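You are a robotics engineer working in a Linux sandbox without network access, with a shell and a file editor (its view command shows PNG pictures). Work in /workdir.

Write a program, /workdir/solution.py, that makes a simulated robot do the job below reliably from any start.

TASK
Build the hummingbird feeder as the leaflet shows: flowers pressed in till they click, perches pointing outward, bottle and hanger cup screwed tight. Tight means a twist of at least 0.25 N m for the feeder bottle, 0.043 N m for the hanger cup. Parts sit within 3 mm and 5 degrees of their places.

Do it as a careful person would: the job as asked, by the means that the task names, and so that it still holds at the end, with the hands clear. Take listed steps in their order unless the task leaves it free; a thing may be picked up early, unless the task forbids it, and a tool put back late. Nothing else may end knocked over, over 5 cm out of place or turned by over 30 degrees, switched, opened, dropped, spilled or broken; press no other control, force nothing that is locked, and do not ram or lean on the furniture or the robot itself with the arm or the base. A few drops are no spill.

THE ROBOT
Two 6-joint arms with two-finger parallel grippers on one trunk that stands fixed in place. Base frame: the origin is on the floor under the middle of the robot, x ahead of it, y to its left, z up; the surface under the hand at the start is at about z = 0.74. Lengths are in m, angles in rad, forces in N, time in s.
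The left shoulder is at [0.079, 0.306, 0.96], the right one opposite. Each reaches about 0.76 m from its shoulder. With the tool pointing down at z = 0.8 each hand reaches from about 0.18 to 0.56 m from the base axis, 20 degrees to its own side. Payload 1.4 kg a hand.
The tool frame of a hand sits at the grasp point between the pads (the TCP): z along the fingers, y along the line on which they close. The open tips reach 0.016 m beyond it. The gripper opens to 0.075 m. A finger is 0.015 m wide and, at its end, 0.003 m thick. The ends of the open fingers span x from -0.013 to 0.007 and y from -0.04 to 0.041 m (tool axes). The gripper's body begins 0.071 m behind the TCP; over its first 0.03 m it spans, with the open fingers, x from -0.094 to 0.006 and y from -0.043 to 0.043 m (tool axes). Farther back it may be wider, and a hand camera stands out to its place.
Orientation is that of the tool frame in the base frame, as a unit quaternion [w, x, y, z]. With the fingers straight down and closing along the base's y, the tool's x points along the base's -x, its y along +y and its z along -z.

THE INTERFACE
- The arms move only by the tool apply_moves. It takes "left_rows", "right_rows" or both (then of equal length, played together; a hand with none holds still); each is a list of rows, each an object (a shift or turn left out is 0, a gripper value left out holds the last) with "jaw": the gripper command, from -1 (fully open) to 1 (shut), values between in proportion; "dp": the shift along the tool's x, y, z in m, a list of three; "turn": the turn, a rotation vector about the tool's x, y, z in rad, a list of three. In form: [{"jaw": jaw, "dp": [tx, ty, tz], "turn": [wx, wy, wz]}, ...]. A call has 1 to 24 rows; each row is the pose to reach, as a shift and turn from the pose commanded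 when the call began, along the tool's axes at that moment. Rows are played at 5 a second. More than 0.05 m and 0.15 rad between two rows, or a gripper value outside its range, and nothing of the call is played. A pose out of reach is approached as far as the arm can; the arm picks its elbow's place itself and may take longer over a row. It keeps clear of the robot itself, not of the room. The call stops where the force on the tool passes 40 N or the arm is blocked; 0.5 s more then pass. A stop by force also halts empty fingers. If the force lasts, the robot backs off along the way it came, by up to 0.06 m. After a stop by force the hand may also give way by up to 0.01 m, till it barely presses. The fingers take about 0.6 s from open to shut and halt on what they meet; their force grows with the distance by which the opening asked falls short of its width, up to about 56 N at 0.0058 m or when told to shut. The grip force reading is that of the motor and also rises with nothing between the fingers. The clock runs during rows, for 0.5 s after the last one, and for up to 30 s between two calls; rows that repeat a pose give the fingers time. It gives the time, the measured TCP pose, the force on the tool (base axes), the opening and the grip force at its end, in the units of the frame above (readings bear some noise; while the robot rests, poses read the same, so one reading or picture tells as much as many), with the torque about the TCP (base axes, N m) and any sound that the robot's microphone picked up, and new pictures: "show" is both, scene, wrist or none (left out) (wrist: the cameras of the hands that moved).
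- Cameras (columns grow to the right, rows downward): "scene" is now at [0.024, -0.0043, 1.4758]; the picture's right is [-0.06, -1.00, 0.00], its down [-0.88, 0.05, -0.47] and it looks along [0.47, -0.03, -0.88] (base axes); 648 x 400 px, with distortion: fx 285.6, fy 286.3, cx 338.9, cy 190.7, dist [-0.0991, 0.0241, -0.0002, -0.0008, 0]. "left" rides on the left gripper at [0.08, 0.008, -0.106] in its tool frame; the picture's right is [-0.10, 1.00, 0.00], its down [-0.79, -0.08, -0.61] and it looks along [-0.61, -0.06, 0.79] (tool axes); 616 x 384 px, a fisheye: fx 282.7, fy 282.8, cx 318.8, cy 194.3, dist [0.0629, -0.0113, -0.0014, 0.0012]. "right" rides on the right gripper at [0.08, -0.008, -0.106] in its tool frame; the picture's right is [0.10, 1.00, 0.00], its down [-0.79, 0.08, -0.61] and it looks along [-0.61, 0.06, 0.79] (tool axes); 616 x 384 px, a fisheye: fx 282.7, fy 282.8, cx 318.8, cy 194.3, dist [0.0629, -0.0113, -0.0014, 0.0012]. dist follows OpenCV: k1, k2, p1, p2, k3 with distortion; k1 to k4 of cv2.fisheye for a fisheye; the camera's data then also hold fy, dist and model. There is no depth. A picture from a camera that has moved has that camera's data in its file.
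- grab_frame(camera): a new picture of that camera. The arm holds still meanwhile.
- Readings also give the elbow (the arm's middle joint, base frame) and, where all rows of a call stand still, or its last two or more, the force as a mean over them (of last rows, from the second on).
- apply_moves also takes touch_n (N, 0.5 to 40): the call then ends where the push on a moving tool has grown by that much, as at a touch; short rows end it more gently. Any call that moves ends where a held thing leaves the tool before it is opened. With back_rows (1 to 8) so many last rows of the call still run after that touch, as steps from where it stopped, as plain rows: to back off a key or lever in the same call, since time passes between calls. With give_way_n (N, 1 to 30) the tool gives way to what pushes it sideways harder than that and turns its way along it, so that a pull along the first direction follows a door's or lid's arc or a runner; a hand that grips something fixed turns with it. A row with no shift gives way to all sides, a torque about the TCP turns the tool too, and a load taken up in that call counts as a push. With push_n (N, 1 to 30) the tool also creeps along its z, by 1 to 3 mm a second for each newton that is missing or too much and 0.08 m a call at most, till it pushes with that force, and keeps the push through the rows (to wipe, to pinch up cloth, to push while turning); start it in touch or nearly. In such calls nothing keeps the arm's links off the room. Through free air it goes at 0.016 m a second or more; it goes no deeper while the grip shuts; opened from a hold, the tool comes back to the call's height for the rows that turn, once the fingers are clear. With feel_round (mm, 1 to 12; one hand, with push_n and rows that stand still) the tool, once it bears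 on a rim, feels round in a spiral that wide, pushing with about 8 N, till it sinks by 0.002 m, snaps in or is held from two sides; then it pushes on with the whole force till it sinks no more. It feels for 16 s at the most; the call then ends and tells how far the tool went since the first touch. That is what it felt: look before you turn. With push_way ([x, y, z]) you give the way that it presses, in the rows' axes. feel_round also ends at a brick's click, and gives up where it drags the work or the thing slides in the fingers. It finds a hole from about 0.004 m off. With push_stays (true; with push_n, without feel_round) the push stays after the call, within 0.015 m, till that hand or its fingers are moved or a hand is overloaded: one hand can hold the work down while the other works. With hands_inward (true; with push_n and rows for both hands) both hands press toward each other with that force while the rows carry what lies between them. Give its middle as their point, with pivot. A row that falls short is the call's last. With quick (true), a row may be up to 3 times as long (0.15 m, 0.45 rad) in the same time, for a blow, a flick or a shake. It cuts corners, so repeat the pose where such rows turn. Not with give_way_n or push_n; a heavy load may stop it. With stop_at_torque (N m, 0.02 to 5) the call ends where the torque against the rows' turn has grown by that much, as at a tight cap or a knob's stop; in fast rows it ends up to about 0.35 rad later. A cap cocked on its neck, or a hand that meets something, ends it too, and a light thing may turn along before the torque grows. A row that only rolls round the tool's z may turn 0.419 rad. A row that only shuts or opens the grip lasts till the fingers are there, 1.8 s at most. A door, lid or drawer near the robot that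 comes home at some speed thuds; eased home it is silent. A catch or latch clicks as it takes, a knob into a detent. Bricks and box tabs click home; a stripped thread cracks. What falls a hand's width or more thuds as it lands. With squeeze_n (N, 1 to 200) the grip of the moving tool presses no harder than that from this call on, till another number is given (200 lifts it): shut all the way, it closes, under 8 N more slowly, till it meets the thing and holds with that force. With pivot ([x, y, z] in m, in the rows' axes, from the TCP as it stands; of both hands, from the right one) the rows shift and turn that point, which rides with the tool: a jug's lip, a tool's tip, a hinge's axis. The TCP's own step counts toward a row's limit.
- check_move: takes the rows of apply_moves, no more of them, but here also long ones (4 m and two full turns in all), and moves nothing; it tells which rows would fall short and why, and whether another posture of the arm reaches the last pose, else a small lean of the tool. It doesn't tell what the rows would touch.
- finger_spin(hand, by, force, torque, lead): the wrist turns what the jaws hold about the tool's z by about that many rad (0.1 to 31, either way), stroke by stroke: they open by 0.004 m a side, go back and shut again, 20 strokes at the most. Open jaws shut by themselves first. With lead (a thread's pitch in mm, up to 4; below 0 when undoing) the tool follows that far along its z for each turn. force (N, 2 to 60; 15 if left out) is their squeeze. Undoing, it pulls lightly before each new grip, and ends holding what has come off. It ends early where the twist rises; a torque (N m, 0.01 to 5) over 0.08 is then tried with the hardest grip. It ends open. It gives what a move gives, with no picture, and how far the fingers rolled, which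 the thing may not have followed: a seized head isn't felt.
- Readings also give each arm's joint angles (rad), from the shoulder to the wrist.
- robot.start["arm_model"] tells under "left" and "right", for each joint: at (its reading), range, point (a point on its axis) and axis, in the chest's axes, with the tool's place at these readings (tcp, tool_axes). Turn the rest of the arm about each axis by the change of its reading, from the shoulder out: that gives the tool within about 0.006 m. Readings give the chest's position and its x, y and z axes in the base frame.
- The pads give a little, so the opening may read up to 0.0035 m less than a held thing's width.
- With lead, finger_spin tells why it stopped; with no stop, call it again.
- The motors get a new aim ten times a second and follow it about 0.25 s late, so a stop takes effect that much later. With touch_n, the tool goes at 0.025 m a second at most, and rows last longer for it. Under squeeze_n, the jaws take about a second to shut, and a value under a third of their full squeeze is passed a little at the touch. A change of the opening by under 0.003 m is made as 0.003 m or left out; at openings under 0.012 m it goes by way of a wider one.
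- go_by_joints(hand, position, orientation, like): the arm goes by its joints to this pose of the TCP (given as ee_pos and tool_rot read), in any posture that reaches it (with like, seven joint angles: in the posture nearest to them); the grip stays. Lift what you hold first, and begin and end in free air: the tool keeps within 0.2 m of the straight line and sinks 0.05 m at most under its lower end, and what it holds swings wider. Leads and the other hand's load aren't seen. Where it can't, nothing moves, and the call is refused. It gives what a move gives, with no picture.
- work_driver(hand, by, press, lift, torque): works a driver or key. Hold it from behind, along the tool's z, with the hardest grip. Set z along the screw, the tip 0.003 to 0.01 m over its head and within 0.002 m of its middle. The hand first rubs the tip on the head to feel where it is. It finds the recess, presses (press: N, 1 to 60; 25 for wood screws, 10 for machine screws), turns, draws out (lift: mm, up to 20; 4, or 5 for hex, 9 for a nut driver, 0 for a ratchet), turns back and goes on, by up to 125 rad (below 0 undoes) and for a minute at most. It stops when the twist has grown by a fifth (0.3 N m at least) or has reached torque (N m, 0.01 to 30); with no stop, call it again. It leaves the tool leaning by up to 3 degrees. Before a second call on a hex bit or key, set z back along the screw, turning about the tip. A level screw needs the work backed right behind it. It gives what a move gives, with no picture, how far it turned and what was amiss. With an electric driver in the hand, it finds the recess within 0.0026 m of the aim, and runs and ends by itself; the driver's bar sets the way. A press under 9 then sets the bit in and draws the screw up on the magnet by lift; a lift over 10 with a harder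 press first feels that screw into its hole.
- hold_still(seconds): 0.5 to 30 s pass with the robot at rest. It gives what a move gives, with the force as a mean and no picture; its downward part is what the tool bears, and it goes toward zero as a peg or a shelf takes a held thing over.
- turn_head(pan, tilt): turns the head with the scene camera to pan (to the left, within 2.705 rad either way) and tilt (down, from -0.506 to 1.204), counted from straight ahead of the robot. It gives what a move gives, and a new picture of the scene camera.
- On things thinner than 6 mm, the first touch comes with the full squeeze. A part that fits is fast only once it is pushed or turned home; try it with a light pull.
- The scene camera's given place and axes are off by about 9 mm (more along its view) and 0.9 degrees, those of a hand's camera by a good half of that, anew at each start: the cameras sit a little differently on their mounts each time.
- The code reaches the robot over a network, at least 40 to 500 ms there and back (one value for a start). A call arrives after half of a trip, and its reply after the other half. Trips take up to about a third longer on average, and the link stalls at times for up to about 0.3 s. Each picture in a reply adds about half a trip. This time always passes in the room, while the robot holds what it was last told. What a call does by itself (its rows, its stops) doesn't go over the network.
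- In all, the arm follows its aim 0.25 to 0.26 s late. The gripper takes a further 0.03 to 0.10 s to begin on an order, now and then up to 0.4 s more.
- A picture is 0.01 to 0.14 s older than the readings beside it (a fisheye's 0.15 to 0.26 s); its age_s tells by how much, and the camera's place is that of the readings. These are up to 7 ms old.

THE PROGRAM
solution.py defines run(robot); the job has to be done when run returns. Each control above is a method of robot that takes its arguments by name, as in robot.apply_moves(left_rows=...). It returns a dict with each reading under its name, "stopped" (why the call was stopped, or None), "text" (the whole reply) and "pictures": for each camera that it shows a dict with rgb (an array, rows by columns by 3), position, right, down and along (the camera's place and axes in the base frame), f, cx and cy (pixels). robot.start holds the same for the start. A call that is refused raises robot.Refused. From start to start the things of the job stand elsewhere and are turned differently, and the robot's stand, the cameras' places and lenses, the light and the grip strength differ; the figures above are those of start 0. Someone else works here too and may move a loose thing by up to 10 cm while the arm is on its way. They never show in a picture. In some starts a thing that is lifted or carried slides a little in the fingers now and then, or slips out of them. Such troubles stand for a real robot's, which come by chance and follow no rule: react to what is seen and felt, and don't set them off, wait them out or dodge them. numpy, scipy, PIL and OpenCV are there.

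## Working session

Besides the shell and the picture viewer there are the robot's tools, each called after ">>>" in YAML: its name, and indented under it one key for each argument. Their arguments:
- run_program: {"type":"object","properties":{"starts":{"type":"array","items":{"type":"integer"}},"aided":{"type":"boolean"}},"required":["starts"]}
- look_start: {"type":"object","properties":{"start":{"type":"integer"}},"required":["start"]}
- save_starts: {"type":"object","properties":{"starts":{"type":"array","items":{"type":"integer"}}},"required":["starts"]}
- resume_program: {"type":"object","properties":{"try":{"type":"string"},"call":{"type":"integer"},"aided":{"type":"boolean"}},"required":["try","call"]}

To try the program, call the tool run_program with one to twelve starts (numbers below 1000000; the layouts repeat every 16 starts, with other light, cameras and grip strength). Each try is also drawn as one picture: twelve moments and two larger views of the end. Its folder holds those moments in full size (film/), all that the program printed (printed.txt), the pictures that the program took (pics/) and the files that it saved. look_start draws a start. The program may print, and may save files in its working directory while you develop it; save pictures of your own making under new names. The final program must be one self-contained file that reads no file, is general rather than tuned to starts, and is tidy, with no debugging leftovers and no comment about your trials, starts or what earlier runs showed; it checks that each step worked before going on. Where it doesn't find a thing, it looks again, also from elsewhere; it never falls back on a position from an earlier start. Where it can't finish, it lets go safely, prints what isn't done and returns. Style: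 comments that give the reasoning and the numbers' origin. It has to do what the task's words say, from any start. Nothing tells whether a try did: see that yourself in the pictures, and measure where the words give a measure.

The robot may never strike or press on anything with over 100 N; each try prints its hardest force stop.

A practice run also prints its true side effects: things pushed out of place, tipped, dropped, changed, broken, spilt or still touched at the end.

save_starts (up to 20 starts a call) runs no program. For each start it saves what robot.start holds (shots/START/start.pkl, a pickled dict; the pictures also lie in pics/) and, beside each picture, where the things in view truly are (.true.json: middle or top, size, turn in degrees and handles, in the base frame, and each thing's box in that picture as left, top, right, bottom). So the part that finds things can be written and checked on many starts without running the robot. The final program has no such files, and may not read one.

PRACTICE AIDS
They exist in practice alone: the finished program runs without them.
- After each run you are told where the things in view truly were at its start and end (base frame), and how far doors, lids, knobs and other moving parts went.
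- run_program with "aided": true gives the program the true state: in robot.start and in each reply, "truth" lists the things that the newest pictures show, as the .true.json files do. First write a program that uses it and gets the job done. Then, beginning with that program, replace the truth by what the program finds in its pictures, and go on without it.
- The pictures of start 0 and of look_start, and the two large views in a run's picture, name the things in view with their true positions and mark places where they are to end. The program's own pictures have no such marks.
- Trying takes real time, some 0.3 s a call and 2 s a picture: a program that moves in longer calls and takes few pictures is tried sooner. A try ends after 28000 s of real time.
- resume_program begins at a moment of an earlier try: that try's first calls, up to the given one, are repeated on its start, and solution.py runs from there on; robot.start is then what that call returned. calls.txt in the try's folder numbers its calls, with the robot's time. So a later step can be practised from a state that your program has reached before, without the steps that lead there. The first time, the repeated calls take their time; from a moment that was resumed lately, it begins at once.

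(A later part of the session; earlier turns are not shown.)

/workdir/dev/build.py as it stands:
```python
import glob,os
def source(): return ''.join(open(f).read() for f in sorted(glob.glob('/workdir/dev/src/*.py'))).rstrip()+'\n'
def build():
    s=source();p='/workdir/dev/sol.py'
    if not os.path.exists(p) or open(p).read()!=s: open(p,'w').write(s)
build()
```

```bash
cd /workdir/dev; cat wrap.py; cat t7.py
```

```text
"""dev wrapper: logging, overlays, checkpoints"""
import sys,os,time,pickle,traceback,importlib
sys.path.insert(0,'/workdir/dev')
import build, numpy as np, cv2
import sol
from sol import *
np.set_printoptions(precision=3,suppress=True,linewidth=200)
LOG=open('log.txt','a')
TIM=open('times.txt','a')
def log(*a): print(*a,file=LOG,flush=True)
class Proxy:
    def __init__(s,r): s.r=r;s.n=0;s.start=r.start;s.Refused=r.Refused;s.last=r.start;s.t=0
    def __getattr__(s,k):
        f=getattr(s.r,k)
        def g(**kw):
            s.n+=1;t0=time.time();ts=s.t
            try: r=f(**kw)
            except s.r.Refused as e:
                log(f'[{s.n}] REFUSED',k,e);raise
            if 'time_s' in r: s.t=r['time_s'];s.last=r
            print(s.n,k,len(kw.get('left_rows',kw.get('right_rows',()))),'%.2f %.2f %.1f'%(s.t-ts,time.time()-t0,t0),'/'.join(reversed([fr.name for fr in traceback.extract_stack() if fr.filename.endswith('sol.py')])),file=TIM,flush=True)
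            extra=[l for l in r.get('text','').split('\n') if l and not l.startswith(('time_s','left_','right_','stops so far','chest','head pan','left joints','right joints'))]
            if k!='grab_frame' and not (k=='check_move' and 'short' not in r['text']) and (extra or r.get('stopped')): log(f'[{s.n}] {k}:',' | '.join(extra)[:400])
            return r
        return g
P=None;JOB=None
def overlay(view,bodies_own,others,z=None,size=330):
    U=[view.project(view.outline(sh,p,others+bodies_own)[0]) for sh,p in bodies_own]
    U=np.vstack(U)
    if len(U)<3: U=np.array([[0,0],[600,380.]])
    c=(U.min(0)+U.max(0))/2;h=max(np.ptp(U,axis=0).max()/2+14,25);z=size/2/h
    M=np.array([[z,0,size/2-z*c[0]],[0,z,size/2-z*c[1]]])
    im=cv2.warpAffine(np.clip(view.image*1.25,0,255).astype(np.uint8)[:,:,::-1],M,(size,size),flags=cv2.INTER_CUBIC)
    for p in (U@M[:,:2].T+M[:,2]).round().astype(int): cv2.circle(im,tuple(p.tolist()),0,(255,255,0),2 if z>2.5 else 1)
    return im
def save(name,im,text=''):
    os.makedirs('ov',exist_ok=True);cv2.putText(im,f'{name} {text}',(3,12),0,.42,(255,255,255),1);cv2.imwrite(f'ov/{name}.jpg',im)
def nm(t): return t.kind.name.split()[-1 if t.kind is CUP else 0]+(str(JOB.things.index(t)) if t.kind in(FLOWER,PERCH) else 'B' if t.kind.colour==BOARD else '')
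def ps(M): return '(%.1f %.1f %.1f | yaw %.1f tilt %.1f)'%(*(M[:3,3]*1e3-[0,0,740]),np.degrees(np.arctan2(M[1,0],M[0,0])),np.degrees(np.arccos(np.clip(M[2,2],-1,1))))
def tw(t): return '[%.1f %.1f %.1f mm %.1f %.1f %.1f deg]'%(*(t[:3]*1e3),*np.degrees(t[3:]))
FITS=[]
_fi=Fit.__init__
def fi(s,*a): _fi(s,*a);FITS.append(s)
Fit.__init__=fi
def cam(view): return 'S' if view.camera is JOB.head else 'L' if view.camera is JOB.left.camera else 'R'
_ob=Scene.observe
def ob(s,view,thing,reach=0.13):
    FITS.clear();before=inverse(view.camera.pose())@thing.pose();v0=thing.value;t=time.time()
    ok=_ob(s,view,thing,reach)
    after=inverse(view.camera.pose())@thing.pose();d=to_twist(inverse(before)@after)
    sup=' '.join('%.2f'%f.support for f in FITS)
    log(f'[{P.n}] obs {cam(view)} {nm(thing)} {"ok" if ok else "NO"} sup {sup} n {FITS[0].count[1]:.0f} rel {tw(d)} own {np.linalg.norm(v0[:3,3]-thing.value[:3,3])*1e3:.1f} {time.time()-t:.1f}s')
    if reach or not ok:
        fam=s.family(thing);save(f'{P.n:04d}{cam(view)}_{nm(thing)}',overlay(view,[(m.shape,m.pose()) for m in fam],s.bodies(fam)),('ok ' if ok else 'NO ')+'%.2f'%max(f.support for f in FITS))
    return ok
Scene.observe=ob
_sf=Scene.see_fingers
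def sf(s,arm,view):
    FITS.clear();b=arm.camera.value;ok=_sf(s,arm,view)
    log(f'[{P.n}] fingers {cam(view)} sup {max(f.support for f in FITS):.2f} cam {tw(to_twist(inverse(b)@arm.camera.value))}')
    save(f'{P.n:04d}{cam(view)}_fingers',overlay(view,[(fingers_shape(arm.width),arm.pose())],[]));return ok
Scene.see_fingers=sf
J=[]
_ju=Scene.judge
def ju(s,*a):
    r=_ju(s,*a);J.append(r[0]);return r
Scene.judge=ju
_id=Scene.identify
def idn(s,views,place,things):
    J.clear();t=time.time();th=_id(s,views,place,things)
    log(f'[{P.n}] IDENT at {place[:2]} ->',nm(th)+ps(th.pose()) if th else None,np.round(sorted(J)[::-1][:6],2),f'{time.time()-t:.1f}s')
    for k,v in enumerate(views):
        if th: save(f'{P.n:04d}id{k}_{nm(th)}',overlay(v,[(th.shape,th.pose())],s.bodies([th])),'%.2f'%max(J))
        else: save(f'{P.n:04d}id{k}_none',overlay(v,[(things[0].shape,shift(*place))],[]),'%.2f'%max(J))
    return th
Scene.identify=idn
REC=open('rec.pkl','ab')
_up=Scene.update
def up(s,view,nodes,fit):
    if view.camera is not s.head:
        arm=s.left if view.camera is s.left.camera else s.right;own=adjoint(fit.measured[0]);H=own.T@fit.terms[0][0]@own
        pickle.dump(dict(n=P.n,side=arm.side,q=arm.q,aim=arm.aim,play=arm.joints.play,width=arm.width,thing=nm(nodes[0]) if isinstance(nodes[0],Thing) else 'fingers',
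            rel=inverse(view.pose)@fit.pose,H=H,sup=fit.support,world=fit.pose,mount=arm.camera.value,parent=nodes[0].parent is not None),REC);REC.flush()
    _up(s,view,nodes,fit)
Scene.update=up
_F=Failed.__init__
def finit(s,*a):
    _F(s,*a);log(f'[{P.n if P else 0}] FAILED',*a)
    if JOB is not None and isinstance(P,Proxy): os.makedirs('ck',exist_ok=True);dump()
def dump(): Pk(open(f'ck/{P.n}.pkl','wb')).dump({k:v for k,v in JOB.__dict__.items() if k not in('calibrate','choices')})
Failed.__init__=finit
class Pk(pickle.Pickler):
    def persistent_id(s,o):
        if isinstance(o,Proxy): return 'robot'
        return IDS.get(id(o))
class Un(pickle.Unpickler):
    def persistent_load(s,k): return P if k=='robot' else OBJ[k]
OBJ={k:v for k,v in vars(sol).items() if isinstance(v,Kind) or k.startswith('SLACK')}
OBJ.update({f'B{i}':b for i,b in enumerate(BOARDS)});OBJ.update({k+'.shape':v.shape for k,v in list(OBJ.items()) if isinstance(v,Kind)})
IDS={id(v):k for k,v in OBJ.items()}
def checkpoint(tag):
    os.makedirs('ck',exist_ok=True);dump();log(f'[{P.n}] CHECKPOINT {tag} t={P.t:.0f} cpu={time.process_time():.0f}')
def restore(path,cls):
    global JOB
    JOB=cls.__new__(cls);JOB.__dict__.update(Un(open(path,'rb')).load())
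    for t in JOB.things: t.failed=[f for f in getattr(t,'failed',[]) if isinstance(f,Pick)]
    for a in JOB.arms:
        if not hasattr(a,"force"): a.force=np.zeros(3);a.twist=0.
        if not hasattr(a,"grip"): a.grip=None
    if not hasattr(JOB,'mounter'): JOB.mounter=JOB.left
    if not hasattr(JOB,'doubted'): JOB.doubted=set()
    for t in JOB.things: t.turned=getattr(t,'turned',0.)
    return JOB
def begin(robot,cls,resume=None):
    global P,JOB
    P=Proxy(robot)
    if resume:
        P.n=int(os.path.basename(resume)[:-4]);return restore(resume,cls)
    JOB=cls(P);return JOB
def state():
    for t in JOB.things:
        if t.known: log('  ',nm(t),ps(t.pose()),'mid',t.middle())
        else: log('  ',nm(t),'unknown')

_se=Arm.settle
def se(s,held,target,allowed,tries=4):
    n=P.n;m0=to_twist(inverse(s.pose()@held)@target);ok=_se(s,held,target,allowed,tries)
    ok=abs(to_twist(inverse(s.pose()@held)@target)/allowed).max()<1
    log(f'[{P.n}] settle {s.side[0]} {"ok" if ok else "NO"} {P.n-n} {tw(m0)} -> {tw(to_twist(inverse(s.pose()@held)@target))}');return ok
Arm.settle=se
def traced(cls,name,before=None,after=None):
    f=getattr(cls,name)
    def g(s,*a,**k):
        if before: log(f'[{P.n}] >{name}',before(s,*a,**k))
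        r=f(s,*a,**k)
        if after: log(f'[{P.n}] <{name}',after(s,r,*a,**k))
        return r
    setattr(cls,name,g)
def gr(t,k):
    g=t.kind.grips;return f'k{k} w{g.widths[k]*1e3:.0f} at {g.poses[k][:3,3]*1e3} z {g.poses[k][:3,2]}'
traced(Handling,'grasp',lambda s,p:f'{p.arm.side} {nm(p.thing)} {ps(p.thing.pose())} {gr(p.thing,p.index)} open {p.opening*1e3:.0f} tilt {np.degrees(np.arccos(-(p.thing.pose()@p.grip)[2,2])):.0f} c {p.cost:.1f}')
traced(Handling,'take',None,lambda s,r,p:(checkpoint('held0'),f'width {p.arm.width*1e3:.1f} grip off {tw(to_twist(p.thing.value@p.grip))}')[1])
traced(Handling,'hand_over',lambda s,a,k,p:f'{a.side} {gr(a.held,k)} at {ps(a.read_pose(p))}',lambda s,r,a,k,p:f'width {s.other(a).width*1e3:.1f} grip off {tw(to_twist(s.other(a).held.value@s.other(a).held.kind.grips.poses[k]))}')
traced(Handling,'insert',lambda s,a,step,seat:f'{a.side} seat {seat[:3,3]*1e3} basin {ps(s.basin.pose())}')
traced(Handling,'watch',None,lambda s,r,arms,t:f'{len(r)}/{len(arms)} in base {ps(shift(z=.74)@inverse(s.basin.pose())@t.pose())} sd {tw(np.sqrt(np.abs(np.diag(s.doubt(t,s.basin)))))} F {arms and arms[0].force[2]}')
traced(Arm,'press',None,lambda s,r,p,f:f'{f} z {s.pose()[2,3]*1e3-740:.1f} F {P.last[s.side+"_force"]} w {s.width*1e3:.1f}')
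FR=open('fr.pkl','ab')
_pl=Arm.play
def pl(s,aims,**o):
    q0,a0=s.q,s.aim
    try: _pl(s,aims,**o)
    finally: pickle.dump(dict(n=P.n,side=s.side,q0=q0,a0=a0,aims=np.array(aims),q=s.q,held=s.held and s.held.kind.name,F=P.last[s.side+'_force'],M=P.last[s.side+'_moment']),FR);FR.flush()
Arm.play=pl
traced(Handling,'lay_down',lambda s,a:f'{a.side} {nm(a.held)}')
traced(Job,'mount',None,lambda s,r,st:checkpoint('mounted '+list(s.done)[-1]))
traced(Job,'fetch',None,lambda s,r,st:checkpoint('held '+nm(r.held)))
traced(Sliding,'plan_slide',None,lambda s,r,reach,ap:f'{ps(s.basin.pose())} unease {s.unease(s.basin.pose()[None],reach,ap)[0]:.1f} edge {s.edge:.3f} '+(f'-> {ps(r[1][-1])} {s.unease(r[1][-1:],reach,ap)[0]:.1f}' if r else 'none'))

traced(Arm,'take_aim',lambda s:f'{s.side} lag {((s.aim-s.q-s.lead(0))*1e3).round(0)} F {s.force}')
traced(Arm,'load',None,lambda s,r:f'{r}')
traced(Screwing,'sweep',None,lambda s,r,a,h:f'{np.degrees(r)} at {h*1e3:.1f}')
traced(Screwing,'turn_down',None,lambda s,r,a,ang,push:f'{np.degrees(ang):.0f} -> {np.degrees(r):.1f} push {push:.0f} z {s.height_of(a)*1e3:.1f} F {a.force} Mz {a.twist} w {a.width*1e3:.1f}')
traced(Screwing,'screw',lambda s,a,t,st:(checkpoint('screw '+nm(t)),f'{a.side} basin {ps(s.basin.pose())}')[1],lambda s,r,a,t,st:f'{r} turned {np.degrees(t.turned):.0f}')
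traced(Job,'work_through',lambda s,st,*a:(checkpoint('stage '+st[0].name),'')[1])
traced(Planner,'plan',None,lambda s,r,*a:'' if r else 'NONE')
_ip=Job.in_place
def ip(s,t,st):
    a,h,g=s.off_seat(t,st);log(f'[{P.n}] in_place {st.name} aside {a*1e3:.1f} height {h*1e3:.1f} angle {np.degrees(g):.1f}');return _ip(s,t,st)
Job.in_place=ip
def full(robot,ck=None,first=None):
    t0=time.time();job=begin(robot,Job,ck)
    try:
        try:
            if first: first(job)
            if ck: job.calibrate=lambda:None
            job.build()
        except Failed as m: print('Giving up',m)
        job.__dict__.pop('calibrate',None)
        job.stand_clear()
    except Exception:
        log(traceback.format_exc());print('EXC')
    state();print('undone',[s.name for s in STEPS if s.name not in job.done],f'real {time.time()-t0:.0f} cpu {time.process_time():.0f}')

traced(Handling,'plunge',None,lambda s,r,a,st,seat:f'aim {(seat[:3,3]*1e3).round(1)} at {(s.over(a.held,seat)*1e3).round(1)} mouth {st.mouth*1e3:.1f} F {a.force}')
from wrap import *
import wrap,glob,types
wrap.P=types.SimpleNamespace(n=0,t=0)
def why(job,th):
    g=th.kind.grips;print(nm(th),ps(th.pose()),'mid',th.middle())
    for arm in job.arms:
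        poses=th.pose()@g.poses
        Q=arm.solve(np.concatenate([along(poses,[0,.012,BACK]),(shift(z=LIFT)@poses)[:,None]],1));lw=leeway(Q).min(-1);out=[]
        for k in np.flatnonzero(lw>-.0):
            op=min(g.widths[k]+.009,.075);c,r=arm_spheres(arm.joints.frames(Q[k]),op)
            cl=job.clearance(c,r,[th],.02).min();rf=from_refusal(arm,Q[k],op).min(-1)
            out.append((min(rf,cl),rf,cl,lw[k],k))
        for _,rf,cl,l,k in sorted(out,reverse=True)[:4]: print('  ',arm.side,'deck %.0f clear %.1f lee %.2f'%(rf*1e3,cl*1e3,l),gr(th,k),'tool z',poses[k][:3,2],'x',poses[k][:3,0])
if __name__=='__main__':
  for f in sys.argv[1:]:
    job=restore(f,Job);job.wary=.008;print(f,'edge',job.edge)
    for th in job.things[1:10]:
        if th.parent is None and th.known:
            t0=time.time();n=[sum(len(job.picks(a,th,*t)) for a in job.arms) for t in TIERS[:1]]
            for t in TIERS[1:]:
                if n[-1]<2: n.append(sum(len(job.picks(a,th,*t)) for a in job.arms))
            if len(n)>1: print('%.1fs'%(time.time()-t0),[(round(p.cost,1),p.arm.side,gr(th,p.index),tw(to_twist(inverse(th.kind.grips.poses[p.index])@p.grip))) for p in job.all_picks([th])[:1]])
            print(nm(th),n,end='; ')
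            if not sum(n): print();why(job,th)
    print()
```

```bash
cd /workdir/runs; grep -h "FAILED" 046_*/log.txt | sed 's/\[[0-9]*\] //' | sort | uniq -c | sort -rn | head -40; grep -h "obs . cup" 046_start72/log.txt | tail -22 | cut -c1-150; grep -h "<plunge" 046_*/log.txt | grep "mouth 12.7" | awk '{print}' | sed 's/.* at //' | head -50 | tr '\n' ';' | sed 's/mouth 12.7//g' | tr -s ' '
```

```text
     33 FAILED the perch is not on its seat
     24 FAILED there is no way to take and mount a perch
     13 FAILED there is no way to take and mount a hanger cup
     12 FAILED the left arm finds no free way
      7 FAILED the left hand does not get to the hanger cup
      7 FAILED the left arm finds no place to look from
      5 FAILED the right arm finds no free way
      5 FAILED no hand can mount the hanger cup as it is held
      4 FAILED the basin is not where it was
      3 FAILED the left fingers have not closed on the perch
      2 FAILED the right fingers have not closed on the perch
      2 FAILED the right camera does not find the perch
      2 FAILED the right camera does not find the hanger cup
      2 FAILED the right camera does not find the bottle
      2 FAILED the left camera does not find the perch
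      2 FAILED the bottle is not where it was
      2 FAILED no hand can mount the perch as it is held
      1 FAILED the right hand does not get to the perch
      1 FAILED the right hand does not get to the hanger cup
      1 FAILED the right hand does not get to the bottle
      1 FAILED the right camera does not find the flower
      1 FAILED the right arm stopped: stopped in row 9 (right hand): the held thing left the tool; the commanded pose is now the measured one
      1 FAILED the right arm stopped: stopped in row 7 (right hand): the held thing left the tool; the commanded pose is now the measured one
      1 FAILED the right arm stopped: stopped in row 5 (right hand): the arm was blocked (hand on something outside); the commanded pose is now the measured one
      1 FAILED the right arm has no room to turn the bottle
      1 FAILED the right arm finds no place to look from
      1 FAILED the perch is not where it was
      1 FAILED the perch cannot be brought to its seat
      1 FAILED the left hand does not get to the bottle
      1 FAILED the left camera does not find the bottle
      1 FAILED the left arm cannot reach that far
      1 FAILED the flower is not on its seat
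      1 FAILED the flower has not clicked
      1 FAILED the cover is not where it was
[895] obs L cup ok sup 0.68 0.67 n 140 rel [0.3 -0.1 -1.8 mm -0.3 0.1 1.0 deg] own 0.9 0.1s
[899] obs L cup ok sup 0.58 0.50 0.34 0.44 0.43 n 155 rel [-1.2 0.2 1.4 mm 0.1 -0.2 -0.5 deg] own 0.4 0.3s
[917] obs R cup ok sup 0.84 n 114 rel [-0.1 0.0 -0.1 mm -0.1 0.3 0.2 deg] own 0.1 0.0s
[927] obs L cup ok sup 0.60 0.68 0.54 0.48 0.57 n 139 rel [-0.0 1.5 -2.5 mm -0.1 -0.2 1.0 deg] own 0.9 0.2s
[931] obs L cup ok sup 0.61 0.68 0.60 0.58 0.45 n 146 rel [-0.8 0.2 2.0 mm 0.4 0.2 1.0 deg] own 0.3 0.2s
[950] obs R cup ok sup 0.87 n 111 rel [-0.1 0.1 -0.1 mm 0.2 0.0 -0.2 deg] own 0.2 0.0s
[986] obs L cup ok sup 0.66 0.68 n 137 rel [0.4 0.1 0.6 mm -0.0 -0.3 0.0 deg] own 0.2 0.1s
[988] obs L cup ok sup 0.62 0.61 0.41 0.35 0.37 n 154 rel [-0.5 0.4 0.2 mm 0.0 -0.2 -0.3 deg] own 0.1 0.2s
[1006] obs R cup ok sup 0.78 n 128 rel [-0.3 -0.1 -0.1 mm 0.3 -0.1 0.7 deg] own 0.3 0.0s
[1016] obs L cup ok sup 0.61 0.63 0.63 0.19 0.31 n 165 rel [0.1 0.7 0.3 mm -0.2 0.3 1.1 deg] own 0.2 0.2s
[1018] obs L cup ok sup 0.29 0.73 0.70 0.17 0.18 n 186 rel [-0.7 -0.7 3.4 mm -0.4 -0.3 -2.6 deg] own 3.6 0.2s
[1037] obs R cup ok sup 0.78 n 133 rel [0.0 -0.1 0.0 mm -0.1 -0.1 1.6 deg] own 0.1 0.0s
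[1066] obs R cup ok sup 0.66 0.68 n 160 rel [-0.5 -0.6 1.2 mm -0.1 -0.1 -0.7 deg] own 0.3 0.1s
[1068] obs R cup ok sup 0.68 0.67 n 156 rel [-0.4 0.2 0.5 mm 0.2 0.0 0.0 deg] own 0.1 0.1s
[1085] obs R cup ok sup 0.90 n 109 rel [-0.0 0.0 -0.1 mm -0.1 -0.3 0.2 deg] own 0.1 0.0s
[1090] obs R cup ok sup 0.66 0.71 n 174 rel [-0.4 -1.1 1.9 mm -0.2 0.0 0.4 deg] own 1.1 0.1s
[1093] obs R cup ok sup 0.66 0.64 n 187 rel [-0.2 0.4 -0.0 mm 0.2 0.2 -0.0 deg] own 0.2 0.1s
[1100] obs R cup ok sup 0.62 0.62 0.62 0.52 0.61 0.63 0.62 0.60 0.62 0.59 0.62 0.63 0.61 0.39 n 204 rel [-0.6 0.7 0.8 mm 0.1 0.6 0.4 deg] own 1.2 0.5s
[1104] obs R cup ok sup 0.72 0.71 n 208 rel [-0.1 0.1 0.1 mm 0.0 -0.1 0.2 deg] own 0.1 0.1s
[1122] obs R cup ok sup 0.74 n 135 rel [0.2 -0.2 -0.0 mm -0.3 0.2 0.6 deg] own 0.2 0.0s
[1126] obs R cup ok sup 0.69 0.67 n 206 rel [-0.1 0.5 0.8 mm 0.4 -0.1 -0.1 deg] own 0.5 0.1s
[1128] obs R cup ok sup 0.67 0.68 n 209 rel [-0.4 0.7 -0.2 mm 0.2 -0.1 -0.1 deg] own 0.3 0.1s
[-0.3 0.1 5.4] F [0.3 0.5 0.9];[ 2.1 -0.3 10.7] F [0.5 0.1 4.1];[1.2 1.5 4.2] F [-1. 1.3 0. ];[0.8 0.5 6.3] F [ 0.8 -0.3 0.5];[ 0.4 0.5 -0.1] F [-0.4 1. 3.1];[-0.7 0.6 5.3] F [0.3 0.2 0.5];[ 0.4 0.6 11.9] F [-0.7 1.7 5.1];[-0.1 0.3 5.5] F [0.2 0.1 0.4];[ 0.8 0.3 10.2] F [ 0. -0.1 4.1];[-0. -1. 4.5] F [ 0.6 -0.9 0.2];[ 0.1 -0.1 6.5] F [ 0.3 -0.3 0.6];[1.1 0.3 4.8] F [-0.2 0.1 0.2];[ 0.1 -0.7 9.9] F [ 0. -0.9 4.9];[-0.1 0.1 6.3] F [-0.3 0.1 -0.1];[-0.2 -0.2 4.4] F [ 0.9 -0.4 0.2];[-0.1 -0.8 6.2] F [0. 0.2 0.7];[ 1.9 -0.2 1.5] F [ 0.2 -0.1 0.4];[ 1.2 -0.2 4.6] F [-0.1 -1.2 0.6];[-0.1 -0.1 4.3] F [0.3 0.2 0.1];[ 0.8 -0. 5. ] F [0.5 0.4 1. ];[-0.9 0.6 9.9] F [ 0.5 -0.2 4.1];[-0.3 0.2 5.1] F [-1.7 0.3 0.1];[-5.5 -3.5 0.4] F [-1. 0.8 1.2];[-0.7 0.3 -1.2] F [-0.4 0.4 1. ];[ 0.2 -0. 5.1] F [0.3 0.4 0.3];[-0.2 -0.5 5.7]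 F [-0.1 -0.1 0.5];[-0.4 -0.7 4.2] F [0. 1.5 0.9];[-0.5 -0.5 6.4] F [ 0.1 -0.8 4.9];[1.1 0.6 5.3] F [0.2 0.7 0.1];[ 0.3 -0.3 5.6] F [ 0.5 -0.6 1.3];[-0.4 -0.3 6.6] F [0.3 0.7 1.5];[-0.2 0.9 5.6] F [ 0.6 -0.1 0.5];[ 1.6 -1.1 6.2] F [0.1 0.5 0.4];[-0.7 -1.1 4.2] F [-0.5 -0.8 0.1];[1.1 0.9 5.4] F [0.3 0. 0.5];[-0.2 -2. 4.9] F [-1. -0.2 -0.3];[-1. -0.3 6.7] F [0. 0.5 0.1];[0.3 0. 4.8] F [1.1 0.6 0.8];[-1. 0.6 5.5] F [-0.1 -0.3 0.6];[ 0.2 -1.9 11.1] F [-0.9 0.4 2.5];[-0.9 -0.3 5.5] F [-1.1 -0.1 0.4];[ 1.5 -1.8 3.6] F [-1. 0.3 0.9];[0.2 1.5 5.1] F [ 0.1 -1.4 -0.1];[-1.1 0.4 4.2] F [0.3 0.6 0.6];
```

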